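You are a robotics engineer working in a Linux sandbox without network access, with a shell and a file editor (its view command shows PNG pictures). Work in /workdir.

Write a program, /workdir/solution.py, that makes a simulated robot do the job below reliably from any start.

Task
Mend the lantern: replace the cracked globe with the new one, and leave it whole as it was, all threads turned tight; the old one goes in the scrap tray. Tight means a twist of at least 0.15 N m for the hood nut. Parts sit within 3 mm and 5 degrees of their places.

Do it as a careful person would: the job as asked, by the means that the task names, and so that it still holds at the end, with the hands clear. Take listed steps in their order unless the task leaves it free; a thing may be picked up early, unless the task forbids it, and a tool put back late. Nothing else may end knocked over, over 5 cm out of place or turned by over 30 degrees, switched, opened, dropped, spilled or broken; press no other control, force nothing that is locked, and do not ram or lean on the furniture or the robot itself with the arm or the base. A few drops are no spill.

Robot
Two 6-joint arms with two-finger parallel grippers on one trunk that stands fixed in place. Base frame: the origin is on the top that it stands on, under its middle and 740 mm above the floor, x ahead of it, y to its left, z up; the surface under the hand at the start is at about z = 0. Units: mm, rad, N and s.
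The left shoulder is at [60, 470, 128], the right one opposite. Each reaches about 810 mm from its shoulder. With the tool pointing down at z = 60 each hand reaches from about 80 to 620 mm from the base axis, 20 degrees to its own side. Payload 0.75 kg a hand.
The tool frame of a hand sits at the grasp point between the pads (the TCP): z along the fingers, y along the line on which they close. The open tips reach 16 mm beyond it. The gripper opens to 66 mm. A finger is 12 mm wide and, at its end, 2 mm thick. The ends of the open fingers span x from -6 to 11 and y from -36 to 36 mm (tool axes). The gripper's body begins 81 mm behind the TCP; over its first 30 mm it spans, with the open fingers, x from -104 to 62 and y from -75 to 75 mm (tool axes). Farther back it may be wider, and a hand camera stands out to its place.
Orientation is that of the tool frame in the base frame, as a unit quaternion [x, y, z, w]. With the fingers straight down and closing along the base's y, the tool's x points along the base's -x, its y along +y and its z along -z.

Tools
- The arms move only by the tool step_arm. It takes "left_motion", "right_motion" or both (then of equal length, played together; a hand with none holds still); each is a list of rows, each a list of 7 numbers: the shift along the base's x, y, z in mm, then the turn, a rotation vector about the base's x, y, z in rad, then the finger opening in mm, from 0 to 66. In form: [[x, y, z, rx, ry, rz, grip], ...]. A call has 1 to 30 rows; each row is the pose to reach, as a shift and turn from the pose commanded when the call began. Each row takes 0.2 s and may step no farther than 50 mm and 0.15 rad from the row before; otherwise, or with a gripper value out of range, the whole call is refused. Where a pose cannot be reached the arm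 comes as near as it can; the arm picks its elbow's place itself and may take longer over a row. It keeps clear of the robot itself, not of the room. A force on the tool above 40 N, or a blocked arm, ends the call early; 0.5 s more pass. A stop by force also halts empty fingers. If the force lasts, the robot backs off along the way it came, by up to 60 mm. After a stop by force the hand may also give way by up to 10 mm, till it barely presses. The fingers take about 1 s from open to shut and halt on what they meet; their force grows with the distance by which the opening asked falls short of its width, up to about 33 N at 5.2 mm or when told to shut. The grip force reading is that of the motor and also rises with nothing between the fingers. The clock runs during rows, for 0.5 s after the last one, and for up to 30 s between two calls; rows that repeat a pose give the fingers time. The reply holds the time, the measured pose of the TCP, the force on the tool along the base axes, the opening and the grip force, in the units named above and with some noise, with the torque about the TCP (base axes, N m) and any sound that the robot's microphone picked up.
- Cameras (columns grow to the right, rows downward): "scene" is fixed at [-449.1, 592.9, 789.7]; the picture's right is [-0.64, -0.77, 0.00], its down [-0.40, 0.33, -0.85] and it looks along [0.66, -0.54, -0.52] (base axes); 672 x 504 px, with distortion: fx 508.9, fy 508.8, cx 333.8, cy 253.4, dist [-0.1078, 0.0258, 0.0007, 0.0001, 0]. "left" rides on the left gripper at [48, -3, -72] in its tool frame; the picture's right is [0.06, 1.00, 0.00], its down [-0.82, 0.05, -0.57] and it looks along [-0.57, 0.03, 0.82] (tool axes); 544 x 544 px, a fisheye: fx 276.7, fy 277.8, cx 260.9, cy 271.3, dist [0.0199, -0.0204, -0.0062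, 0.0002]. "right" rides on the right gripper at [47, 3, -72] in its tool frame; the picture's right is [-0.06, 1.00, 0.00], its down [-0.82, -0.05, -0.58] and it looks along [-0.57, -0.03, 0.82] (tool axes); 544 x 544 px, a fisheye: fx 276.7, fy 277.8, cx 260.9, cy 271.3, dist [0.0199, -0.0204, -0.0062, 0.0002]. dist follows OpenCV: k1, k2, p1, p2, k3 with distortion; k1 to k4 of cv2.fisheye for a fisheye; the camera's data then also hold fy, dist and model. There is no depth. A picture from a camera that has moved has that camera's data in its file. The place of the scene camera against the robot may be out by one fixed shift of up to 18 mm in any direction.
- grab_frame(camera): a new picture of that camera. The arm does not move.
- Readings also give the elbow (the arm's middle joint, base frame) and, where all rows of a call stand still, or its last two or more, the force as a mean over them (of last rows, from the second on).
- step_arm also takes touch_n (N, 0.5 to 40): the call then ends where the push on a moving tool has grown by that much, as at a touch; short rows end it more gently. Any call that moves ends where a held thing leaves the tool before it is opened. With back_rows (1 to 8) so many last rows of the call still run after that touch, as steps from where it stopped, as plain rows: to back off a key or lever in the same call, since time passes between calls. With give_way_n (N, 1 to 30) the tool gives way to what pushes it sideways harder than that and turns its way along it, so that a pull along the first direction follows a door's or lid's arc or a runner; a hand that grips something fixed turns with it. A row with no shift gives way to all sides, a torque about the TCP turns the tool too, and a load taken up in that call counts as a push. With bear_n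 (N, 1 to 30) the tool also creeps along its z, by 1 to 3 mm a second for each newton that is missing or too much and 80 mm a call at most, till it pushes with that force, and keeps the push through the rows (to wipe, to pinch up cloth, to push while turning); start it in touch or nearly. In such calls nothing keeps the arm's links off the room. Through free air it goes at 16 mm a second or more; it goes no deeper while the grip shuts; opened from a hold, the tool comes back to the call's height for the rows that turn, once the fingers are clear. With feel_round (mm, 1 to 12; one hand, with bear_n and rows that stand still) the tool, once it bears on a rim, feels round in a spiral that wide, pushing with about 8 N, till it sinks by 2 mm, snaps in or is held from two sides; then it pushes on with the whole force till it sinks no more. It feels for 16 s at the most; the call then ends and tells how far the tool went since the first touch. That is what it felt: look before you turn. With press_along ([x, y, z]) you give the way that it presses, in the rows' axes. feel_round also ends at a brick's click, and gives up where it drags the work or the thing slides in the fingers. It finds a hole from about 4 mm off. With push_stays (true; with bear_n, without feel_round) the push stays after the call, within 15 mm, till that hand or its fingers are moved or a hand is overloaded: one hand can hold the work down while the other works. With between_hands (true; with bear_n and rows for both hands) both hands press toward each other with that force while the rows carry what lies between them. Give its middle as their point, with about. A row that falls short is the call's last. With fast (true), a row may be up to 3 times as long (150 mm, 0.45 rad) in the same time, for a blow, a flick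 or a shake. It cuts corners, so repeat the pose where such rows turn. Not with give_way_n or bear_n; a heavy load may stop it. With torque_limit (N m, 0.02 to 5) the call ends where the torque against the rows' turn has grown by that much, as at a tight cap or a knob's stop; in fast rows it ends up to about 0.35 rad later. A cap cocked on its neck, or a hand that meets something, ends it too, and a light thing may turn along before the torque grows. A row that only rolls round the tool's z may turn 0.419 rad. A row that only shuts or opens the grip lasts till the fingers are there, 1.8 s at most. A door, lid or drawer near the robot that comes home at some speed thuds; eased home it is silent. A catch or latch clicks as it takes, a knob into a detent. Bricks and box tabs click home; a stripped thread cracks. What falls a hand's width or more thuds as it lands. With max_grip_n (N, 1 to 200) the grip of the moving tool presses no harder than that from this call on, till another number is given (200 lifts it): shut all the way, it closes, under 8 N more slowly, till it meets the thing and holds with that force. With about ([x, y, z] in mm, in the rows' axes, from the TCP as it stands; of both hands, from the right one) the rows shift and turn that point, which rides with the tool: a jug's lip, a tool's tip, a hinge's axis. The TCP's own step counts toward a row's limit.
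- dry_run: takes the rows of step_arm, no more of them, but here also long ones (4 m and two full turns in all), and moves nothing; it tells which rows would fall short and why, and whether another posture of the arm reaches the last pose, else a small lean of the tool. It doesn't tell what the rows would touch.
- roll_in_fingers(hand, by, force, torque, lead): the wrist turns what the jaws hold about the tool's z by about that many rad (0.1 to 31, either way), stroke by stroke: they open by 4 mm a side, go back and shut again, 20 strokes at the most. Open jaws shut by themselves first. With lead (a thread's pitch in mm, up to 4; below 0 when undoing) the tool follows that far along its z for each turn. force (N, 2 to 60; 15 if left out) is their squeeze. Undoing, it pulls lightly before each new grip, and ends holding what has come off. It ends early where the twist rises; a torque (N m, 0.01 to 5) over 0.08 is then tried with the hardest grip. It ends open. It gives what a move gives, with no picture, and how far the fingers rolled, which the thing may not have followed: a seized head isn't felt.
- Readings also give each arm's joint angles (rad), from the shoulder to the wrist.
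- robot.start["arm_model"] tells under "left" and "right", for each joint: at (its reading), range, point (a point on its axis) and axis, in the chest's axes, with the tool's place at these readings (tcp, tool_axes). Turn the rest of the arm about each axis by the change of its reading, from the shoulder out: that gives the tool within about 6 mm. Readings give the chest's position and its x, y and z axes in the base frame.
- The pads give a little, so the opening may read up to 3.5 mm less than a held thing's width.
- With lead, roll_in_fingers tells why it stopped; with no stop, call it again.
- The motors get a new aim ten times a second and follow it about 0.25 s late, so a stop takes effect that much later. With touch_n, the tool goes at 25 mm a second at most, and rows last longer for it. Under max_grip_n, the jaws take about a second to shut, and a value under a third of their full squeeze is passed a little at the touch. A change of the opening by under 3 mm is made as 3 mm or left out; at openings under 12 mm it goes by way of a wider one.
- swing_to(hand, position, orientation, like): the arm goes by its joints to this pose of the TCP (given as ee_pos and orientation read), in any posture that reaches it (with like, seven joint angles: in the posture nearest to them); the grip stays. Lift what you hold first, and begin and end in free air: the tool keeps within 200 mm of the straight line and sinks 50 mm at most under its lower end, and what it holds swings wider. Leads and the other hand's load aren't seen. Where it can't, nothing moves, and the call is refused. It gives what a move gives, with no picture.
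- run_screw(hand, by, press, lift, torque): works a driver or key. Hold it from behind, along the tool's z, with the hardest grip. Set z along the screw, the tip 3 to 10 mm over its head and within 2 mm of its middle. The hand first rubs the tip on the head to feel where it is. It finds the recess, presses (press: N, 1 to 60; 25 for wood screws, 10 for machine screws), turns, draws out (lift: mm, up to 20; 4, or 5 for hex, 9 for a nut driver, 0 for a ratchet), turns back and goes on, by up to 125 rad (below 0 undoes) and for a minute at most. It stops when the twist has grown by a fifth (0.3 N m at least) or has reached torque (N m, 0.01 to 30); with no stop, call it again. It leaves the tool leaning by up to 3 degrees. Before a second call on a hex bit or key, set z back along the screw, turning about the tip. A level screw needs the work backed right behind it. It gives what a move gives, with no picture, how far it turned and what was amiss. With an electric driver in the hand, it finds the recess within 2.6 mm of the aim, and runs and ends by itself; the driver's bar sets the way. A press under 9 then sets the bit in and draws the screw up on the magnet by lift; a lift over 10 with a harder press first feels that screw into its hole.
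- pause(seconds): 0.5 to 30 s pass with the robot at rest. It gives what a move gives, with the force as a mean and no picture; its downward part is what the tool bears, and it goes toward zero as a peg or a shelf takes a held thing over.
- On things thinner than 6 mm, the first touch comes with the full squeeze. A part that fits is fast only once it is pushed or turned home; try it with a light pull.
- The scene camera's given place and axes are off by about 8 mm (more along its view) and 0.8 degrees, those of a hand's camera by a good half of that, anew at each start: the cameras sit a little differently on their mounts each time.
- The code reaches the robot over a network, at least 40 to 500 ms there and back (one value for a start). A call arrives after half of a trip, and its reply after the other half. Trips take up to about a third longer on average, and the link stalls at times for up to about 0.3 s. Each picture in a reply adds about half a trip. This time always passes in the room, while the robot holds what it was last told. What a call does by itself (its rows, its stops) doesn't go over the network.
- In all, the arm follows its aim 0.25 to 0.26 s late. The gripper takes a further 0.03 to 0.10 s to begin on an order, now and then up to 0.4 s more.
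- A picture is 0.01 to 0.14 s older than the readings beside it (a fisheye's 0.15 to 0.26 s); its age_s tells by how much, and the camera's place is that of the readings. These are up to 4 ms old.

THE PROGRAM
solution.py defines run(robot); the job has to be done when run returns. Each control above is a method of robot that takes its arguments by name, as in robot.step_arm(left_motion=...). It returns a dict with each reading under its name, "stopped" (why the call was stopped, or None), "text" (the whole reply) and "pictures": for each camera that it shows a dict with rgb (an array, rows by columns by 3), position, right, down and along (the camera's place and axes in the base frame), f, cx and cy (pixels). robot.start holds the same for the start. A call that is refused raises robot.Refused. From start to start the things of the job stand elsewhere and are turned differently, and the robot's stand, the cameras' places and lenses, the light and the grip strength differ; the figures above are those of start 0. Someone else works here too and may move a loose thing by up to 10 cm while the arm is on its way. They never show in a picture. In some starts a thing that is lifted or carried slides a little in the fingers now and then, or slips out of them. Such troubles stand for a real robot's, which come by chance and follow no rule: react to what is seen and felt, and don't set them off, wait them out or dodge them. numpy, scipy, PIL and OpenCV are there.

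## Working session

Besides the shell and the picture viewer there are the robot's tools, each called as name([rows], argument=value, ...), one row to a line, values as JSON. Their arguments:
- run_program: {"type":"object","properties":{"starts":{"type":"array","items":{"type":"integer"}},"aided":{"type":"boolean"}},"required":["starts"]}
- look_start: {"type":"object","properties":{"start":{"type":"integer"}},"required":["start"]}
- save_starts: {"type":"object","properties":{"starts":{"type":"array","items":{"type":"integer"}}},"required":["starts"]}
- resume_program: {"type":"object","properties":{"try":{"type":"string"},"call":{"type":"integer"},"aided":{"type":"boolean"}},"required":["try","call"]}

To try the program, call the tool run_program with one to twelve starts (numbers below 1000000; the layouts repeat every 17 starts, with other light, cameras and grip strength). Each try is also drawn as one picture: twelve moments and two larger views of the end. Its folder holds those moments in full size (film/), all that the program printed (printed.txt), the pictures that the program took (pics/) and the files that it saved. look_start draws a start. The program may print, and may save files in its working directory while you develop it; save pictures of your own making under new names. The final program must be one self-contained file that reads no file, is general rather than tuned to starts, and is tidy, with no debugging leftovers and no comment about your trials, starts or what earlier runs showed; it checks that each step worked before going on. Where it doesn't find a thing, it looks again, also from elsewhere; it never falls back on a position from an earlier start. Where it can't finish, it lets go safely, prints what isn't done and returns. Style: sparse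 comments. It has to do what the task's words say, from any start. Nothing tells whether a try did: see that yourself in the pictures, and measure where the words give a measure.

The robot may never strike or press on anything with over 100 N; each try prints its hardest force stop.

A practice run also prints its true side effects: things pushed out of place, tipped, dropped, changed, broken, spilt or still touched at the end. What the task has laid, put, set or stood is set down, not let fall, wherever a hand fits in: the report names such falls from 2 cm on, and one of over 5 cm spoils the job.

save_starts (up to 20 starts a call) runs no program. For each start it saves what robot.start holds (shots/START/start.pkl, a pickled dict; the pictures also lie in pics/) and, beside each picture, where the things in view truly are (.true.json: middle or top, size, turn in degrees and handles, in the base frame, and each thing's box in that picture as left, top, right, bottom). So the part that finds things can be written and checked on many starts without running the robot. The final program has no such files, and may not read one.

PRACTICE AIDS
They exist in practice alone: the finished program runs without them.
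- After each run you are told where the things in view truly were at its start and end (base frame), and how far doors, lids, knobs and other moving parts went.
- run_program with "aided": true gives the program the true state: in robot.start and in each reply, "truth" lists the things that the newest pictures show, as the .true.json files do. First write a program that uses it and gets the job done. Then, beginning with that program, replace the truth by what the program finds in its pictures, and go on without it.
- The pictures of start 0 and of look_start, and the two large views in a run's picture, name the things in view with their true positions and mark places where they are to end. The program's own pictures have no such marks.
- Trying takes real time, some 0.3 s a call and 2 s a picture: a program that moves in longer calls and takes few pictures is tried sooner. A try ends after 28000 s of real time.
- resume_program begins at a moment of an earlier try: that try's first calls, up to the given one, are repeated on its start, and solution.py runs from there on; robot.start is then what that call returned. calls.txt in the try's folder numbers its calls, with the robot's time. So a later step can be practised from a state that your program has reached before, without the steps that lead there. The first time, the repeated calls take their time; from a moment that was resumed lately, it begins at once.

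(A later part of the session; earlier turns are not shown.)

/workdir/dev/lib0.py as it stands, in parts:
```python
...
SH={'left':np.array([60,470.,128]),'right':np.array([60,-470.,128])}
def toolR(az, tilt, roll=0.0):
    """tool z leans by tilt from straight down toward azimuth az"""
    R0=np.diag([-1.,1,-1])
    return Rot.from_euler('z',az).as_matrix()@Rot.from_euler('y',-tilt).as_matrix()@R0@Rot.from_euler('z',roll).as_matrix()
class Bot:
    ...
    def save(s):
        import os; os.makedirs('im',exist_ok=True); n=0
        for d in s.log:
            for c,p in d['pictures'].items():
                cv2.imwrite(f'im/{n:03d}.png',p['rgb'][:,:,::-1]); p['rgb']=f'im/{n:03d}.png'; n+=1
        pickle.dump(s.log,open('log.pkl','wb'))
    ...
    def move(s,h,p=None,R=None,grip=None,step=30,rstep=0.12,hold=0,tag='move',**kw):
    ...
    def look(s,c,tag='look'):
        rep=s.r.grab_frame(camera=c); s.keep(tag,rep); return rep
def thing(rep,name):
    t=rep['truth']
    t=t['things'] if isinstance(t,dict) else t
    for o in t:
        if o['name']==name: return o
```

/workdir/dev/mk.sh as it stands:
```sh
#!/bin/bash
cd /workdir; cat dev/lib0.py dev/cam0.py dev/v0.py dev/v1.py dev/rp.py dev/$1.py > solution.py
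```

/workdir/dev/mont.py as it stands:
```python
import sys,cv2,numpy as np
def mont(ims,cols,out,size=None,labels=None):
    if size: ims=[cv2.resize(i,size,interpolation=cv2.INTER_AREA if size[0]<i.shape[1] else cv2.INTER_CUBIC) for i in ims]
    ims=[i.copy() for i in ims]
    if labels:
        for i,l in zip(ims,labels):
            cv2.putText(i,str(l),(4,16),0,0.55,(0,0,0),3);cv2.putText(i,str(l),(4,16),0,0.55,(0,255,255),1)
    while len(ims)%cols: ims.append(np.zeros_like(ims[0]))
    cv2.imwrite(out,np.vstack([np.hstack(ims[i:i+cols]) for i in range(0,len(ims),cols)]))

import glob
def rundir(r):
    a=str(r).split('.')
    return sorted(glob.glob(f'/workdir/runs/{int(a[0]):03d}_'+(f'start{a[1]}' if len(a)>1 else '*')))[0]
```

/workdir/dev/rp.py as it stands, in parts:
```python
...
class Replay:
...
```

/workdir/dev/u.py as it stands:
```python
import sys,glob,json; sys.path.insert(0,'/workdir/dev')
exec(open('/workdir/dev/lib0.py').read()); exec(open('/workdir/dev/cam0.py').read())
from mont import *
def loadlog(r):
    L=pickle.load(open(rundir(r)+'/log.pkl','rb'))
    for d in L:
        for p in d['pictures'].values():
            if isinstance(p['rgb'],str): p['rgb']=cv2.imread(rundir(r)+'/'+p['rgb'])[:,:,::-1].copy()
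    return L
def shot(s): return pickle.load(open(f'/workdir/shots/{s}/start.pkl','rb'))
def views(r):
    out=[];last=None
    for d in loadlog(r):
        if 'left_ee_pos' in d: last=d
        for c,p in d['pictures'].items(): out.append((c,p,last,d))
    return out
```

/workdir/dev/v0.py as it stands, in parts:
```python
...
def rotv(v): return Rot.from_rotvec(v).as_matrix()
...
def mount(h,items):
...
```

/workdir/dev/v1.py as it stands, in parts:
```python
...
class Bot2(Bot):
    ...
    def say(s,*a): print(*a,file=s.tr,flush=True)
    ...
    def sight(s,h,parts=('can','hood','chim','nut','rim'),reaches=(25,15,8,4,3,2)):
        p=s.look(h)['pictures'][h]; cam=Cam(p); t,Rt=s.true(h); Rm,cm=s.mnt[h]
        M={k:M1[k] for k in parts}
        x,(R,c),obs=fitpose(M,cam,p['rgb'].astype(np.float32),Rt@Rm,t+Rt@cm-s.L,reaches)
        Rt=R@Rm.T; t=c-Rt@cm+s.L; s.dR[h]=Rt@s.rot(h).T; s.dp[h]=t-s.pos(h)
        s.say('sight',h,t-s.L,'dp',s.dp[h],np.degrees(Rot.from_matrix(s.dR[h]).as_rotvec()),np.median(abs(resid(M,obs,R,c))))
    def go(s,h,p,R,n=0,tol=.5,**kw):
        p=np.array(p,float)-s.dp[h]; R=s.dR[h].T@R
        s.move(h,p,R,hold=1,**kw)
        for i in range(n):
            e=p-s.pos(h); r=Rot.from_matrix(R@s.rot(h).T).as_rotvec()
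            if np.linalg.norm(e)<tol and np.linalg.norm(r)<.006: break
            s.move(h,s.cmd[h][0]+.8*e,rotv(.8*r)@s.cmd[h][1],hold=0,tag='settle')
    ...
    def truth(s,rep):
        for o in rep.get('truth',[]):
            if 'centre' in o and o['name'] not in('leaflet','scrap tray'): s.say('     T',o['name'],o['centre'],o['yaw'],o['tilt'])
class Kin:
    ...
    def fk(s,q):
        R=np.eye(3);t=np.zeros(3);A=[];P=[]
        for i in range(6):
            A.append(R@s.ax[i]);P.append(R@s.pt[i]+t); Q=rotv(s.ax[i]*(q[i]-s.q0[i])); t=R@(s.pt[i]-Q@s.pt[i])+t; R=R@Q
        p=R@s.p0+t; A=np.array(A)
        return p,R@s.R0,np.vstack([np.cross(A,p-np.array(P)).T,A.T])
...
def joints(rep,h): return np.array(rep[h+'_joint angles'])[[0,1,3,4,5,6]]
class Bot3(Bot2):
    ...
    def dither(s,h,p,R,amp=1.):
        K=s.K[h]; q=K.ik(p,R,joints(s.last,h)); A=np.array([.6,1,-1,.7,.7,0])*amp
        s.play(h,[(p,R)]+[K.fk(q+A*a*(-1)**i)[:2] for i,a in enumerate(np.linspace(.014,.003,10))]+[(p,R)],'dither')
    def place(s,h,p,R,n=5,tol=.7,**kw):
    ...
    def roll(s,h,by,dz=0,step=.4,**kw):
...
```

View /workdir/view/a.png

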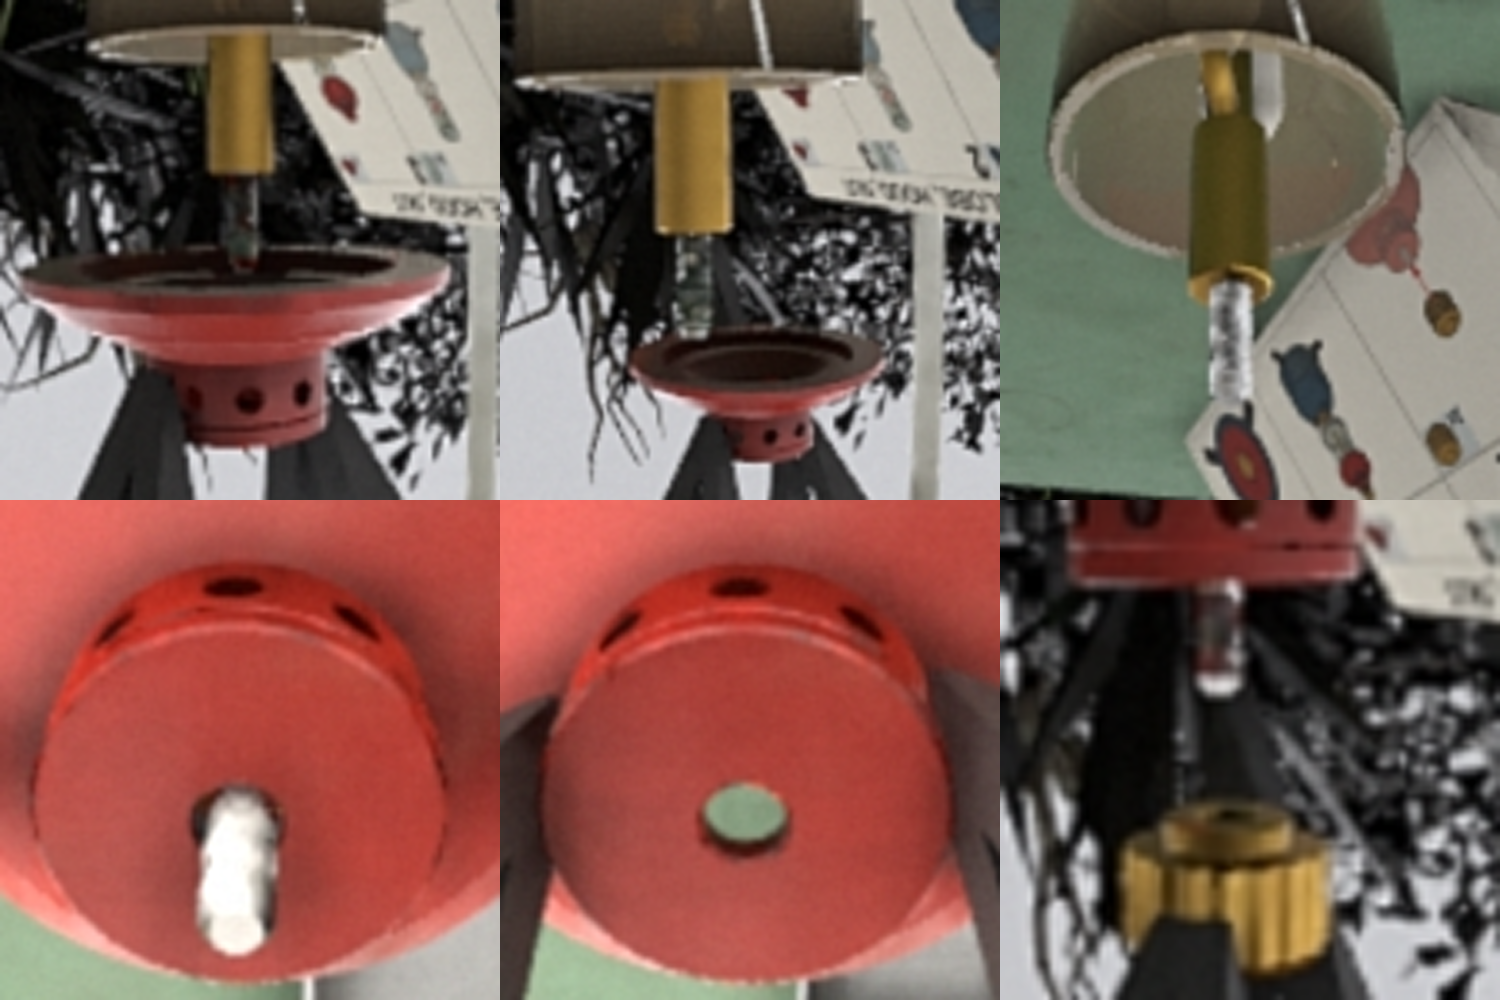

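```bash
cd /workdir; cat > dev/chk2.py <<'E'
exec(open('/workdir/dev/u.py').read()); exec(open('/workdir/dev/v0.py').read()); exec(open('/workdir/dev/v1.py').read())
from scipy.optimize import least_squares
M,D=pickle.load(open('/workdir/dev/fit1.pkl','rb'))
for run in('4.5','4.15'):
    V=views(run); st=loadlog(run)[0]
    for h in('right','left'):
        K=Kin(st,h)
        (Rm,cm),x,e=mount(h,[(p,rd) for c,p,rd,d in V if c==h][:12]); print(run,h,x,e)
        rows=[]
        for d in D:
            if d['run']==run and d['h']==h:
                rd=d['rd']; Rt=d['R']@Rm.T; t=d['c']-Rt@cm+d['L']; Rr=Rot.from_quat(rd[h+'_orientation']).as_matrix(); q=joints(rd,h); p,R,J=K.fk(q)
                rows.append((q,np.array(rd[h+'_ee_pos']),Rr,t,Rt,J,d['L']))
                print(d['i'],'fk-read',p-rd[h+'_ee_pos'],np.degrees(Rot.from_matrix(R@Rr.T).as_rotvec()),'true-read',t-rd[h+'_ee_pos'],np.degrees(Rot.from_matrix(Rt@Rr.T).as_rotvec()),q)
        def res(x):
            o=[]
            for i,(q,p,Rr,t,Rt,J,L) in enumerate(rows):
                d=J@x[:6]; Rp=rotv(d[3:])@Rr@rotv(x[6:9]); pp=p+d[:3]+Rr@x[9:12]
                w=Rot.from_matrix(Rt@Rp.T).as_rotvec(); e=t-pp-np.cross([0,0,w[2]],t-L)
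                o.append(np.r_[e,np.degrees(w[:2])*2])
            return np.r_[np.concatenate(o),x[:6]/.05*.5,x[6:9]/.02*.5,x[9:12]/2*.5]
        if rows:
            s=least_squares(res,np.zeros(12),loss='soft_l1'); print('dq',np.degrees(s.x[:6]),np.degrees(s.x[6:9]),s.x[9:]); print(res(s.x)[:-12].reshape(-1,5)/[1,1,1,2,2])
E
python3 dev/chk2.py
```

```text
4.5 right [ 1.5   2.55 -5.16 -0.16 -0.09  0.26] 0.06415148992320946
3 fk-read [ 0.29 -0.4  -0.06] [ 0.04  0.06 -0.04] true-read [ 3.64 -6.95 -2.78] [-1.99  0.76  0.16] [1.06 0.14 1.06 0.01 1.95 0.01]
4 fk-read [ 0.31 -0.42 -0.08] [-0.07  0.03  0.03] true-read [ 4.42 -6.82 -2.6 ] [-1.93  0.87  0.19] [1.06 0.1  1.28 0.01 1.78 0.01]
5 fk-read [-0.    0.05 -0.06] [0.08 0.02 0.08] true-read [ 4.42 -6.94 -2.92] [-1.91  0.69  0.2 ] [1.06 0.1  1.29 0.   1.78 0.79]
6 fk-read [0.23 0.21 0.05] [0.12 0.02 0.02] true-read [ 4.35 -6.94 -2.33] [-2.4   0.57  0.32] [ 1.07  0.1   1.28 -0.01  1.78  1.59]
7 fk-read [-0.11  0.22  0.21] [ 0.02 -0.04  0.07] true-read [ 4.03 -6.85 -2.26] [-2.77  0.68  0.57] [ 1.07  0.1   1.27 -0.01  1.8   2.4 ]
8 fk-read [ 0.08 -0.23  0.82] [ 0.13 -0.02 -0.07] true-read [ 4.37 -7.18 -2.02] [-2.68  0.85  0.53] [ 1.07  0.1   1.26 -0.01  1.81  2.9 ]
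9 fk-read [-0.03 -0.1   0.69] [ 0.19 -0.1  -0.04] true-read [ 4.14 -6.98 -2.34] [-2.69  0.58  0.46] [ 1.07  0.1   1.26 -0.01  1.8   2.41]
10 fk-read [ 0.07 -0.27  0.33] [0.03 0.   0.  ] true-read [ 4.47 -6.92 -2.42] [-2.39  0.49  0.3 ] [ 1.07  0.1   1.27 -0.01  1.79  1.61]
11 fk-read [0.28 0.1  0.04] [-0.01 -0.08  0.1 ] true-read [ 4.92 -6.41 -2.8 ] [-2.38  0.83  0.25] [ 1.07  0.1   1.28 -0.    1.78  0.81]
12 fk-read [0.06 0.03 0.4 ] [0.06 0.01 0.01] true-read [ 4.07 -6.54 -2.73] [-2.1   0.81  0.11] [1.07 0.1  1.28 0.01 1.77 0.  ]
13 fk-read [ 0.18 -0.15  0.24] [-0.07 -0.   -0.07] true-read [ 3.58 -6.36 -2.56] [-2.25  1.04  0.14] [ 1.06  0.1   1.28  0.01  1.79 -0.79]
14 fk-read [ 0.19 -0.47 -0.11] [-0.02 -0.07 -0.07] true-read [ 3.79 -6.78 -2.58] [-2.33  1.07  0.32] [ 1.06  0.1   1.27  0.01  1.8  -1.59]
15 fk-read [ 0.44 -0.02  0.12] [ 0.05 -0.01 -0.03] true-read [ 3.83 -6.53 -2.23] [-2.56  0.97  0.46] [ 1.06  0.1   1.27  0.    1.8  -2.4 ]
16 fk-read [ 0.22 -0.27  0.41] [ 0.14 -0.08  0.03] true-read [ 3.88 -7.03 -2.14] [-2.53  0.87  0.64] [ 1.06  0.1   1.26  0.    1.81 -2.9 ]
17 fk-read [ 0.08 -0.26  0.18] [-0.03 -0.02 -0.09] true-read [ 3.79 -6.3  -2.44] [-2.57  1.24  0.32] [ 1.06  0.1   1.26  0.01  1.8  -1.61]
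18 fk-read [-0.07  0.16 -0.32] [ 0.02 -0.01 -0.03] true-read [ 4.21 -6.62 -2.71] [-1.92  0.84  0.04] [ 1.06  0.1   1.28  0.    1.78 -0.01]
19 fk-read [ 0.01 -0.13  0.42] [-0.02 -0.    0.02] true-read [ 5.13 -6.73 -2.49] [-2.22  1.11  0.29] [ 1.06  0.25  1.01  0.    1.89 -0.01]
20 fk-read [0.26 0.13 0.07] [ 0.1  -0.04  0.  ] true-read [ 4.24 -5.33 -1.92] [-2.57  1.37  0.04] [ 1.06 -0.03  1.38  0.    1.8  -0.  ]
21 fk-read [ 0.24 -0.22  0.12] [ 0.04 -0.06 -0.12] true-read [ 4.13 -3.44 -0.17] [-3.17  1.88 -0.03] [ 1.07 -0.17  1.53  0.    1.79  0.  ]
22 fk-read [ 0.04 -0.24  0.19] [0.09 0.03 0.05] true-read [ 6.78 -5.93 -1.66] [-1.95  1.28  0.03] [1.19 0.11 1.21 0.   1.84 0.13]
23 fk-read [ 0.16 -0.35  0.14] [-0.03  0.09 -0.11] true-read [ 1.77 -6.3  -2.21] [-2.32  0.7   0.3 ] [ 0.93  0.11  1.2   0.01  1.84 -0.13]
24 fk-read [-0.19 -0.1  -0.19] [-0.02  0.08  0.07] true-read [ 1.76 -4.37 -4.3 ] [-2.52  0.17  0.15] [ 1.05 -0.62  1.87  0.01  1.38 -0.02]
25 fk-read [ 0.25 -0.13 -0.31] [ 0.06 -0.04 -0.07] true-read [ 3.78 -3.08 -5.48] [-2.6  -0.01  0.02] [ 1.06 -0.47  1.9   0.01  1.18 -0.01]
26 fk-read [ 0.33 -0.09 -0.53] [-0.08 -0.03 -0.09] true-read [ 2.95 -1.76 -5.61] [-2.5  -0.33 -0.01] [ 1.06 -0.72  2.3   0.01  0.79 -0.01]
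27 fk-read [-0.04  0.08  0.43] [0.14 0.07 0.01] true-read [  9.88  11.58 -13.3 ] [ 1.71 -3.73  0.07] [ 1.06 -0.79  2.49  0.02  0.66 -0.02]
28 fk-read [-0.05  0.13  0.25] [ 0.05 -0.09  0.04] true-read [ 12.05  17.36 -10.88] [ 1.16 -2.69  0.23] [ 1.06 -0.86  2.62  0.02  0.6  -0.02]
29 fk-read [ 0.04 -0.32 -0.19] [-0.01 -0.03 -0.06] true-read [11.47 17.87 -7.87] [ 0.42 -3.89  0.17] [ 1.06 -0.83  2.72  0.02  0.21 -0.02]
30 fk-read [-0.42 -0.    0.21] [ 0.03  0.05 -0.03] true-read [  7.39   8.57 -10.52] [ 1.12 -3.47 -0.04] [ 1.06 -0.8   2.55  0.01  0.35 -0.01]
31 fk-read [-0.04  0.03  0.65] [ 0.08 -0.04  0.03] true-read [ 8.1  13.03 -8.38] [-0.99 -4.49 -0.12] [ 1.07 -0.83  2.71  0.08 -0.05 -0.08]
32 fk-read [-0.26  0.2  -0.45] [-0.03  0.06  0.05] true-read [12.15 15.73 -6.9 ] [-0.64 -1.99 -0.22] [ 1.06 -0.73  2.99 -0.01 -0.69  0.01]
33 fk-read [-0.07  0.03  0.28] [ 0.04  0.03 -0.02] true-read [ 23.89 -14.29  -6.31] [-3.52 -1.55 -3.34] [ 1.06 -1.08  2.4   0.01  0.78 -0.01]
dq [-0.81  1.2  -2.43 -0.49  3.69 -2.33] [-0.14 -0.38  0.01] [ 0.01 -0.07  7.44]
[[  0.11   0.87   0.69  -0.04  -0.01]
 [  0.21   0.11   0.23   0.01   0.09]
 [  0.22   0.01  -0.1    0.21   0.18]
 [  0.19   0.03   0.44   0.04   0.12]
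 [ -0.07   0.1    0.49  -0.06   0.05]
 [  0.3   -0.25   0.74   0.08   0.04]
 [ -0.01   0.01   0.49   0.03  -0.03]
 [  0.28   0.09   0.41   0.07   0.04]
 [  0.59   0.49   0.09  -0.24   0.34]
 [ -0.26   0.28   0.18  -0.14   0.07]
 [ -0.59   0.43   0.25  -0.24  -0.03]
 [ -0.26   0.01   0.2   -0.05  -0.16]
 [ -0.19   0.35   0.53   0.03  -0.2 ]
 [ -0.09  -0.08   0.59   0.18  -0.15]
 [ -0.32   0.54   0.37  -0.28  -0.  ]
 [ -0.05   0.31   0.16   0.03   0.07]
 [  0.36   1.65   1.56  -0.26   0.34]
 [  1.22   0.79   0.22  -0.62   0.61]
 [  2.45   1.72   1.09  -1.22   1.11]
 [  1.32  -0.32   1.41   0.09   0.84]
 [ -0.85   2.12   0.86  -0.48  -0.36]
 [ -0.92  -2.79  -2.28   0.01   0.43]
 [ -1.02  -2.08  -2.77  -0.05   0.28]
 [ -2.41  -4.11  -3.88   0.28   0.39]
 [  4.65   8.49 -11.88   4.51  -2.98]
 [  7.04  13.97  -9.78   3.95  -1.92]
 [  3.92  11.45  -6.63   3.42  -2.82]
 [ -0.22   3.1   -9.27   4.12  -2.37]
 [ -0.11   3.73  -8.04   2.09  -3.23]
 [  1.05   2.38  -6.52   2.49  -0.61]
 [ 27.36 -19.36  -6.32  -0.5   -0.55]]
4.5 left [-1.56  1.04  5.27 -0.21  0.56 -0.29] 0.0655650083405826
35 fk-read [ 0.5  -0.13  0.05] [ 0.01  0.05 -0.06] true-read [-7.   -2.44 -0.37] [ 0.41 -2.02 -1.51] [ 1.28  0.26  0.99 -0.    1.38  0.01]
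36 fk-read [0.25 0.12 0.31] [-0.06 -0.1   0.07] true-read [-3.38 -1.94 -0.96] [ 0.34 -2.17 -0.86] [ 1.28  0.48  0.78 -0.    1.37  0.01]
37 fk-read [ 0.06 -0.02 -0.03] [0.08 0.02 0.  ] true-read [-3.21 -2.37 -0.35] [ 0.89 -3.27 -0.93] [ 1.28  0.18  1.5  -0.01  0.7   0.01]
38 fk-read [ 0.73  0.06 -0.38] [-0.04  0.    0.04] true-read [-3.58 -2.93  0.  ] [ 0.97 -3.24 -1.04] [ 1.28  0.14  1.72 -0.01  0.52  0.01]
39 fk-read [-0.47  0.31 -0.48] [ 0.08  0.04 -0.02] true-read [-4.41 -2.86  1.02] [ 1.59 -3.12 -1.13] [ 1.28  0.1   1.87 -0.01  0.41  0.01]
40 fk-read [-0.21 -0.41  0.  ] [-0.11  0.07 -0.08] true-read [-1.24 -2.84  0.68] [ 1.49 -4.38 -0.55] [ 1.28  0.12  1.93 -0.06  0.04  0.07]
41 fk-read [-0.32  0.14 -0.34] [ 0.14 -0.05 -0.13] true-read [-0.45 -1.58  0.42] [ 1.2  -4.18 -0.48] [ 1.28  0.12  1.77 -0.    0.21  0.01]
42 fk-read [-0.53 -0.21 -0.47] [ 0.04 -0.02 -0.1 ] true-read [ 1.61 -1.07  1.4 ] [ 1.57 -5.08  0.01] [ 1.28  0.13  1.93  0.02 -0.22 -0.01]
43 fk-read [-0.22  0.03  0.11] [-0.05  0.08  0.01] true-read [ 4.75 -0.76  1.84] [ 1.57 -5.19  0.72] [ 1.28  0.21  2.13  0.01 -0.77 -0.  ]
44 fk-read [ 0.55 -0.03 -0.14] [0.02 0.05 0.  ] true-read [-4.06  0.08 -0.43] [ 0.7  -4.39 -0.85] [ 1.28 -0.13  1.86 -0.    0.4   0.01]
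dq [-0.29 -0.27  0.1   0.62 -0.17 -5.31] [0.28 0.2  0.73] [ 0.6  -0.02  2.57]
[[ 0.11  0.41  0.09 -0.15  0.03]
 [ 0.2  -0.17 -0.79 -0.23 -0.12]
 [-0.02 -0.21 -0.34 -0.06 -0.05]
 [ 0.17 -0.43  0.1   0.02 -0.  ]
 [-0.07 -0.07  1.2   0.64  0.13]
 [-0.53 -0.93  0.18  0.22 -0.03]
 [ 0.23  0.2  -0.11 -0.03  0.1 ]
 [-0.29  0.1   0.22  0.13 -0.06]
 [ 0.72 -0.03  0.01  0.06  0.21]
 [-0.53  2.6  -0.6  -0.52 -0.15]]
4.15 right [  4.58  -0.61 -17.95  -0.03  -0.2   -0.34] 0.06674125195953845
3 fk-read [ 0.21 -0.34  0.42] [-0.06 -0.09 -0.04] true-read [ 4.13 -0.17 -5.85] [-2.96 -2.19 -0.15] [1.   0.18 0.99 0.01 1.97 0.01]
4 fk-read [-0.09  0.28 -0.31] [-0.    0.01  0.04] true-read [ 5.15 -0.45 -5.9 ] [-2.8  -2.42 -0.2 ] [1.   0.14 1.23 0.01 1.79 0.  ]
5 fk-read [ 0.25 -0.16 -0.13] [ 0.01 -0.12  0.08] true-read [ 5.32 -1.15 -5.67] [-2.9  -2.59 -0.01] [ 1.01  0.14  1.23 -0.    1.79  0.79]
6 fk-read [ 0.03  0.04 -0.39] [ 0.02  0.13 -0.08] true-read [ 5.35 -1.12 -5.4 ] [-3.26 -2.4  -0.05] [ 1.01  0.14  1.23 -0.01  1.8   1.6 ]
7 fk-read [-0.33  0.33 -0.32] [ 0.03 -0.01 -0.02] true-read [ 5.14 -1.38 -5.57] [-3.36 -2.27 -0.11] [ 1.01  0.14  1.22 -0.01  1.81  2.4 ]
8 fk-read [-0.11 -0.04 -0.04] [-0.01  0.03 -0.03] true-read [ 4.94 -1.51 -5.33] [-3.46 -2.28 -0.16] [ 1.01  0.14  1.22 -0.01  1.81  2.9 ]
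9 fk-read [ 0.16 -0.1   0.13] [ 0.02  0.04 -0.  ] true-read [ 5.36 -1.55 -5.51] [-3.37 -2.18 -0.11] [ 1.01  0.14  1.22 -0.01  1.81  2.41]
10 fk-read [-0.02  0.12  0.25] [ 0.09 -0.07  0.02] true-read [ 5.34 -1.2  -5.34] [-3.18 -2.49 -0.08] [ 1.02  0.14  1.22 -0.01  1.79  1.61]
11 fk-read [ 0.07  0.04 -0.35] [-0.06 -0.02  0.02] true-read [ 5.38 -1.04 -5.77] [-2.99 -2.61 -0.02] [ 1.02  0.14  1.23 -0.    1.79  0.81]
12 fk-read [ 0.41 -0.13 -0.63] [-0.11  0.01 -0.  ] true-read [ 5.18 -0.91 -5.81] [-2.81 -2.37 -0.1 ] [1.01 0.14 1.23 0.01 1.79 0.  ]
13 fk-read [-0.07  0.27  0.48] [ 0.07 -0.09  0.04] true-read [ 4.96 -0.87 -5.94] [-2.99 -2.02 -0.26] [ 1.01  0.14  1.22  0.01  1.81 -0.8 ]
14 fk-read [-0.56  0.39 -0.12] [0.02 0.05 0.  ] true-read [ 4.6  -0.43 -5.89] [-3.3  -1.85 -0.36] [ 1.01  0.14  1.21  0.01  1.82 -1.6 ]
15 fk-read [-0.27 -0.01 -0.32] [-0.11  0.11 -0.1 ] true-read [ 4.62 -1.07 -5.66] [-3.52 -2.03 -0.38] [ 1.01  0.15  1.21  0.    1.83 -2.4 ]
16 fk-read [-0.2   0.35 -0.46] [-0.02  0.    0.06] true-read [ 4.7  -1.15 -5.66] [-3.41 -2.16 -0.26] [ 1.01  0.15  1.21 -0.01  1.82 -2.89]
17 fk-read [-0.03 -0.1  -0.17] [-0.08  0.04  0.02] true-read [ 4.67 -0.77 -5.81] [-3.24 -1.91 -0.29] [ 1.01  0.15  1.21  0.01  1.82 -1.61]
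18 fk-read [-0.03 -0.18  0.27] [ 0.05 -0.02  0.01] true-read [ 4.95 -0.89 -5.81] [-2.8  -2.36 -0.09] [ 1.01  0.14  1.22  0.01  1.79 -0.  ]
19 fk-read [-0.17 -0.1   0.36] [ 0.01 -0.06  0.08] true-read [ 4.7   0.28 -5.86] [-3.08 -2.01 -0.09] [ 1.01  0.31  0.93  0.01  1.92 -0.  ]
20 fk-read [-0.12  0.39  0.24] [ 0.03 -0.07 -0.08] true-read [ 5.61  0.02 -6.07] [-3.14 -1.94 -0.22] [ 1.01  0.01  1.33  0.01  1.81 -0.  ]
21 fk-read [ 0.32 -0.38 -0.07] [-0.02 -0.08 -0.09] true-read [ 6.4   1.   -4.52] [-3.84 -1.68 -0.11] [ 1.01 -0.13  1.49  0.01  1.8  -0.01]
22 fk-read [-0.56 -0.07  0.44] [ 0.04 -0.03 -0.  ] true-read [ 5.71  0.48 -5.9 ] [-2.62 -2.5  -0.12] [1.13 0.15 1.15 0.01 1.85 0.13]
23 fk-read [ 0.12  0.08 -0.44] [-0.16  0.04  0.15] true-read [ 4.29 -1.38 -5.86] [-3.19 -1.67 -0.06] [ 0.88  0.15  1.15  0.01  1.85 -0.13]
24 fk-read [-0.24 -0.15 -0.15] [0.11 0.07 0.09] true-read [ 6.68  2.36 -4.96] [-3.77 -2.34 -0.02] [ 1.   -0.58  1.84  0.01  1.36 -0.01]
25 fk-read [ 0.07  0.12 -0.24] [-0.03  0.08  0.1 ] true-read [ 5.63  1.4  -5.41] [-3.27 -2.49  0.09] [ 1.   -0.42  1.87  0.01  1.17 -0.01]
26 fk-read [-0.15 -0.16 -0.08] [ 0.07 -0.03 -0.01] true-read [ 2.58  2.1  -5.28] [-3.05 -2.97  0.15] [ 1.01 -0.68  2.28  0.01  0.77 -0.01]
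27 fk-read [0.01 0.06 0.34] [ 0.02 -0.05  0.03] true-read [ 1.99  3.69 -5.82] [-3.34 -2.76  0.27] [ 1.01 -0.74  2.47  0.01  0.64 -0.  ]
28 fk-read [-0.38 -0.19 -0.27] [-0.09  0.08 -0.05] true-read [ 1.2   4.57 -4.13] [-4.09 -2.17  0.46] [ 1.01 -0.81  2.6   0.01  0.57 -0.01]
29 fk-read [ 0.25 -0.02  0.06] [ 0.02  0.05 -0.01] true-read [ 9.07 21.33 -6.1 ] [-2.2  -6.06  0.56] [ 1.   -0.78  2.7   0.13  0.17 -0.13]
30 fk-read [-0.12 -0.25 -0.53] [-0.17 -0.02 -0.03] true-read [  5.39  14.09 -11.35] [ 0.45 -6.47  0.35] [ 1.   -0.75  2.53  0.07  0.33 -0.07]
31 fk-read [0.24 0.06 0.01] [ 0.08 -0.03 -0.04] true-read [  2.28  17.72 -10.68] [ 0.88 -6.47  0.73] [ 1.   -0.77  2.65  0.2   0.03 -0.2 ]
32 fk-read [ 0.26 -0.09  0.48] [-0.02  0.04 -0.08] true-read [-0.13 23.36 -6.16] [-0.56 -4.34  1.17] [ 1.   -0.72  2.92 -0.04 -0.56  0.03]
33 fk-read [-0.19  0.08  0.6 ] [ 0.05 -0.09 -0.02] true-read [ 3.19  1.71 -5.56] [-3.15 -3.11 -0.12] [ 0.99 -1.    2.35  0.03  0.82 -0.03]
dq [ 1.08  1.38 -1.25 -3.6   1.37 -0.05] [-0.05 -0.31 -0.77] [-0.12 -0.06  3.21]
[[-0.51  0.5   0.76 -0.19 -0.11]
 [-0.03  0.73  0.42  0.09 -0.19]
 [ 0.12  0.1   0.5   0.17 -0.18]
 [ 0.22  0.2   0.63  0.04  0.01]
 [ 0.15 -0.08  0.44  0.1  -0.04]
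 [ 0.01 -0.26  0.69  0.01 -0.21]
 [ 0.35 -0.26  0.51  0.09  0.04]
 [ 0.16  0.07  0.72  0.12 -0.07]
 [ 0.13  0.11  0.4   0.06 -0.17]
 [-0.03  0.15  0.48  0.06 -0.11]
 [-0.09  0.14  0.35 -0.12 -0.03]
 [-0.3   0.59  0.4  -0.26 -0.04]
 [-0.19  0.09  0.5  -0.23 -0.23]
 [-0.14  0.08  0.42  0.01 -0.25]
 [-0.25  0.26  0.52 -0.19 -0.1 ]
 [-0.24  0.2   0.53  0.08 -0.11]
 [ 0.22  1.31  1.58 -0.28  0.15]
 [ 0.45  0.77 -0.66 -0.27  0.29]
 [ 1.21  1.61 -0.11 -0.96  0.56]
 [ 0.12  0.03  0.51 -0.06  0.08]
 [-0.08  0.86  0.54 -0.11  0.13]
 [-0.28  1.97 -1.68 -0.7   0.18]
 [-0.12 -0.04 -1.01 -0.13  0.14]
 [-0.57 -1.86 -2.09  0.2  -0.16]
 [ 0.77 -1.21 -3.08 -0.12  0.01]
 [ 1.16 -0.77 -1.74 -0.91  0.54]
 [11.69 12.33 -3.27  1.06 -3.37]
 [ 5.65  6.52 -8.29  3.81 -3.59]
 [ 5.38  6.86 -8.2   4.17 -3.59]
 [ 7.56  7.68 -3.78  2.51 -1.8 ]
 [-1.3  -1.22 -3.96  0.14 -0.32]]
4.15 left [-2.62 -0.42 -1.68  0.3   0.34  0.06] 0.06510810060808715
35 fk-read [-0.08 -0.15 -0.37] [ 0.01  0.08 -0.03] true-read [ 0.46 -2.42  3.17] [-1.24  1.23 -0.19] [1.24 0.29 0.95 0.   1.39 0.01]
36 fk-read [ 0.09  0.15 -0.16] [0.04 0.01 0.02] true-read [-0.53 -2.36  1.77] [-1.48  0.93 -0.3 ] [1.24 0.52 0.73 0.   1.39 0.01]
37 fk-read [0.37 0.32 0.53] [ 0.02 -0.11  0.02] true-read [ 0.16 -2.64  3.66] [-1.81  0.81 -0.27] [1.24 0.2  1.47 0.   0.71 0.01]
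38 fk-read [-0.09  0.16  0.04] [ 0.03 -0.04  0.03] true-read [ 1.2  -3.32  3.8 ] [-1.64  1.06 -0.18] [1.24 0.16 1.69 0.   0.53 0.  ]
39 fk-read [-0.19  0.14 -0.3 ] [ 0.1   0.02 -0.05] true-read [ 1.28 -3.91  5.49] [-0.59  1.14 -0.24] [1.24 0.13 1.84 0.   0.41 0.  ]
40 fk-read [ 0.21 -0.46  0.22] [-0.05  0.03  0.02] true-read [ 2.21 -4.    5.54] [-1.2   1.24 -0.2 ] [ 1.24  0.15  1.9  -0.02  0.05  0.02]
41 fk-read [-0.5   0.18  0.11] [0.01 0.16 0.04] true-read [ 1.04 -2.12  4.8 ] [-1.97  1.09 -0.31] [ 1.24  0.15  1.74 -0.    0.23  0.01]
42 fk-read [0.31 0.01 0.8 ] [ 0.02 -0.07  0.05] true-read [ 1.45 -2.15  6.3 ] [-1.54  1.1  -0.17] [ 1.24  0.15  1.89 -0.01 -0.21  0.01]
43 fk-read [0.62 0.06 0.3 ] [ 0.05 -0.02 -0.02] true-read [ 3.17 -2.99  5.75] [-1.74  0.55 -0.32] [ 1.24  0.23  2.1   0.   -0.76 -0.01]
44 fk-read [-0.2   0.11  0.47] [-0.14 -0.05 -0.03] true-read [0.4  0.82 4.4 ] [-2.41  0.85 -0.24] [ 1.24 -0.1   1.83 -0.01  0.4   0.01]
dq [-0.02 -0.23 -0.32  0.58 -0.41  0.62] [ 0.62 -0.2  -0.14] [ 0.05 -0.02  2.03]
[[ 0.83 -0.33  0.01  0.34  0.23]
 [ 0.02 -0.02 -1.61  0.1  -0.06]
 [-0.4   0.31 -0.49 -0.2  -0.27]
 [ 0.01 -0.06 -0.22 -0.04  0.01]
 [-0.63 -0.56  1.61  1.    0.11]
 [ 0.47 -0.79  0.72  0.38  0.23]
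 [-0.23  0.82 -0.16 -0.37  0.04]
 [-0.15  0.46  0.64  0.02  0.15]
 [ 0.53 -0.8  -0.16 -0.25 -0.17]
 [-0.37  3.38 -0.3  -0.81 -0.22]]
```

```bash
cd /workdir; cat > dev/e8.py <<'E'
def run(robot):
    t0=time.time(); robot=Replay(robot,'010',53)
    b=Bot3(robot,thing(robot.start,'hood nut')['centre']); L=b.L; Z=np.array([0,0,1.])
    try:
        h,o='right','left'
        az=np.arctan2(*(L-SH[o])[1::-1]); u=np.array([np.cos(az),np.sin(az),0]); azo,uo=az,u
        b.go(o,L-u*110+Z*220,toolR(az,np.radians(55)))
        az=np.arctan2(*(L-SH[h])[1::-1]); R=toolR(az,0)
        b.go(h,L+Z*310,R); b.sight(h)
        b.go(h,L+Z*280,R); b.roll(h,2.8); R=toolR(az,0,2.8); b.sight(h)
        b.place(h,L+Z*241,R,grip=44); b.sight(h,reaches=(6,3,2)); b.look(o)
        for i in range(9):
            b.move(h,grip=0,max_grip_n=20,hold=2)
            b.roll(h,-5.6)
            if i==8: break
            b.truth(b.look(o))
            b.move(h,b.cmd[h][0]+Z*.9,grip=36,hold=1); b.roll(h,5.6)
        b.say('==== live'); P=('can','hood','chim','rim')
        b.move(h,b.cmd[h][0]+Z*30,hold=1); b.roll(h,2.8); R=toolR(az,0); b.sight(h,parts=P,reaches=(6,3,2))
        b.place(h,L+Z*262,R); b.sight(h,parts=P,reaches=(6,3,2))
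        v=np.cross(Z,uo); off=b.cmd[h][0]-(L+Z*262); Rc=b.cmd[h][1]
        for k in (0,1,2,3,4,-1,-2,-3,-4):
            b.say('--- nut offset',k)
            b.move(h,L+Z*260+off+v*k,Rc); b.dither(h,*b.cmd[h]); b.sight(h,parts=P,reaches=(6,3,2)); b.look(o)
            b.move(h,b.cmd[h][0]-Z*12,step=2,hold=1); b.sight(h,parts=P,reaches=(6,3,2)); b.truth(b.look(o))
            b.move(h,b.cmd[h][0]+Z*16)
        N=L+[110,-70,0]
        b.go(h,L+Z*280,R); b.go(h,N+Z*280,R); b.go(h,N+Z*50,R); b.move(h,b.cmd[h][0]-Z*28,step=5,hold=1); b.move(h,grip=40,hold=2)
        b.go(h,N+Z*280,R,grip=52)
        b.go(h,L+Z*270,R); b.sight(h,parts=P)
        b.place(h,L+Z*223,R); b.sight(h,parts=P,reaches=(6,3,2))
        off=b.cmd[h][0]-(L+Z*223); Rc=b.cmd[h][1]
        b.move(h,grip=0,max_grip_n=20,hold=2); b.truth(b.look(h))
        for k in (0,1,2,3,4,-1,-2,-3,-4):
            b.say('--- hood offset',k)
            b.move(h,b.cmd[h][0]*[1,1,0]+Z*(250+off[2]),step=10)
            b.move(h,L+Z*243+off+v*k,Rc); b.dither(h,*b.cmd[h]); b.look(h); b.look(o)
            b.move(h,b.cmd[h][0]-Z*12,step=2,hold=1); b.look(h); b.truth(b.look(o))
    finally:
        b.save(); print('real',time.time()-t0)
E
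bash dev/mk.sh e8
```

```text
(no output)
```

resume_program(try="010_start5", call=53, aided=true)

```text
start 5: the program ran to its end; ended at 293 s after 169 calls; force stops 0; side effects: globe hood is still touched; picture: runs/012_start5/film.png
truly, at the start (base frame, mm): canister lantern middle [256.0, -134.0, 118.0], turned -68.0 degrees; new globe middle [82.0, -221.0, 35.0], turned -15.0 degrees; lantern hood middle [243.0, -139.0, 206.0], turned -68.0 degrees; hood nut middle [243.0, -139.0, 232.0], turned -68.0 degrees; cracked globe middle [243.0, -139.0, 159.0], turned -68.0 degrees; scrap tray top [287.0, 79.0, 4.0], turned -122.0 degrees; leaflet middle [463.0, -509.0, 133.0], turned -93.0 degrees
truly, at the end (base frame, mm): canister lantern middle [251.0, -139.0, 118.0], turned -64.0 degrees; new globe middle [82.0, -221.0, 35.0], turned -15.0 degrees; lantern hood middle [237.0, -145.0, 216.0], turned -64.0 degrees; hood nut middle [342.0, -216.0, 10.0], turned 171.0 degrees; cracked globe middle [237.0, -146.0, 159.0], turned -65.0 degrees; scrap tray top [287.0, 79.0, 4.0], turned -122.0 degrees; scrap tray middle [287.0, 79.0, 14.0], turned -122.0 degrees
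real 521.1473920345306
```

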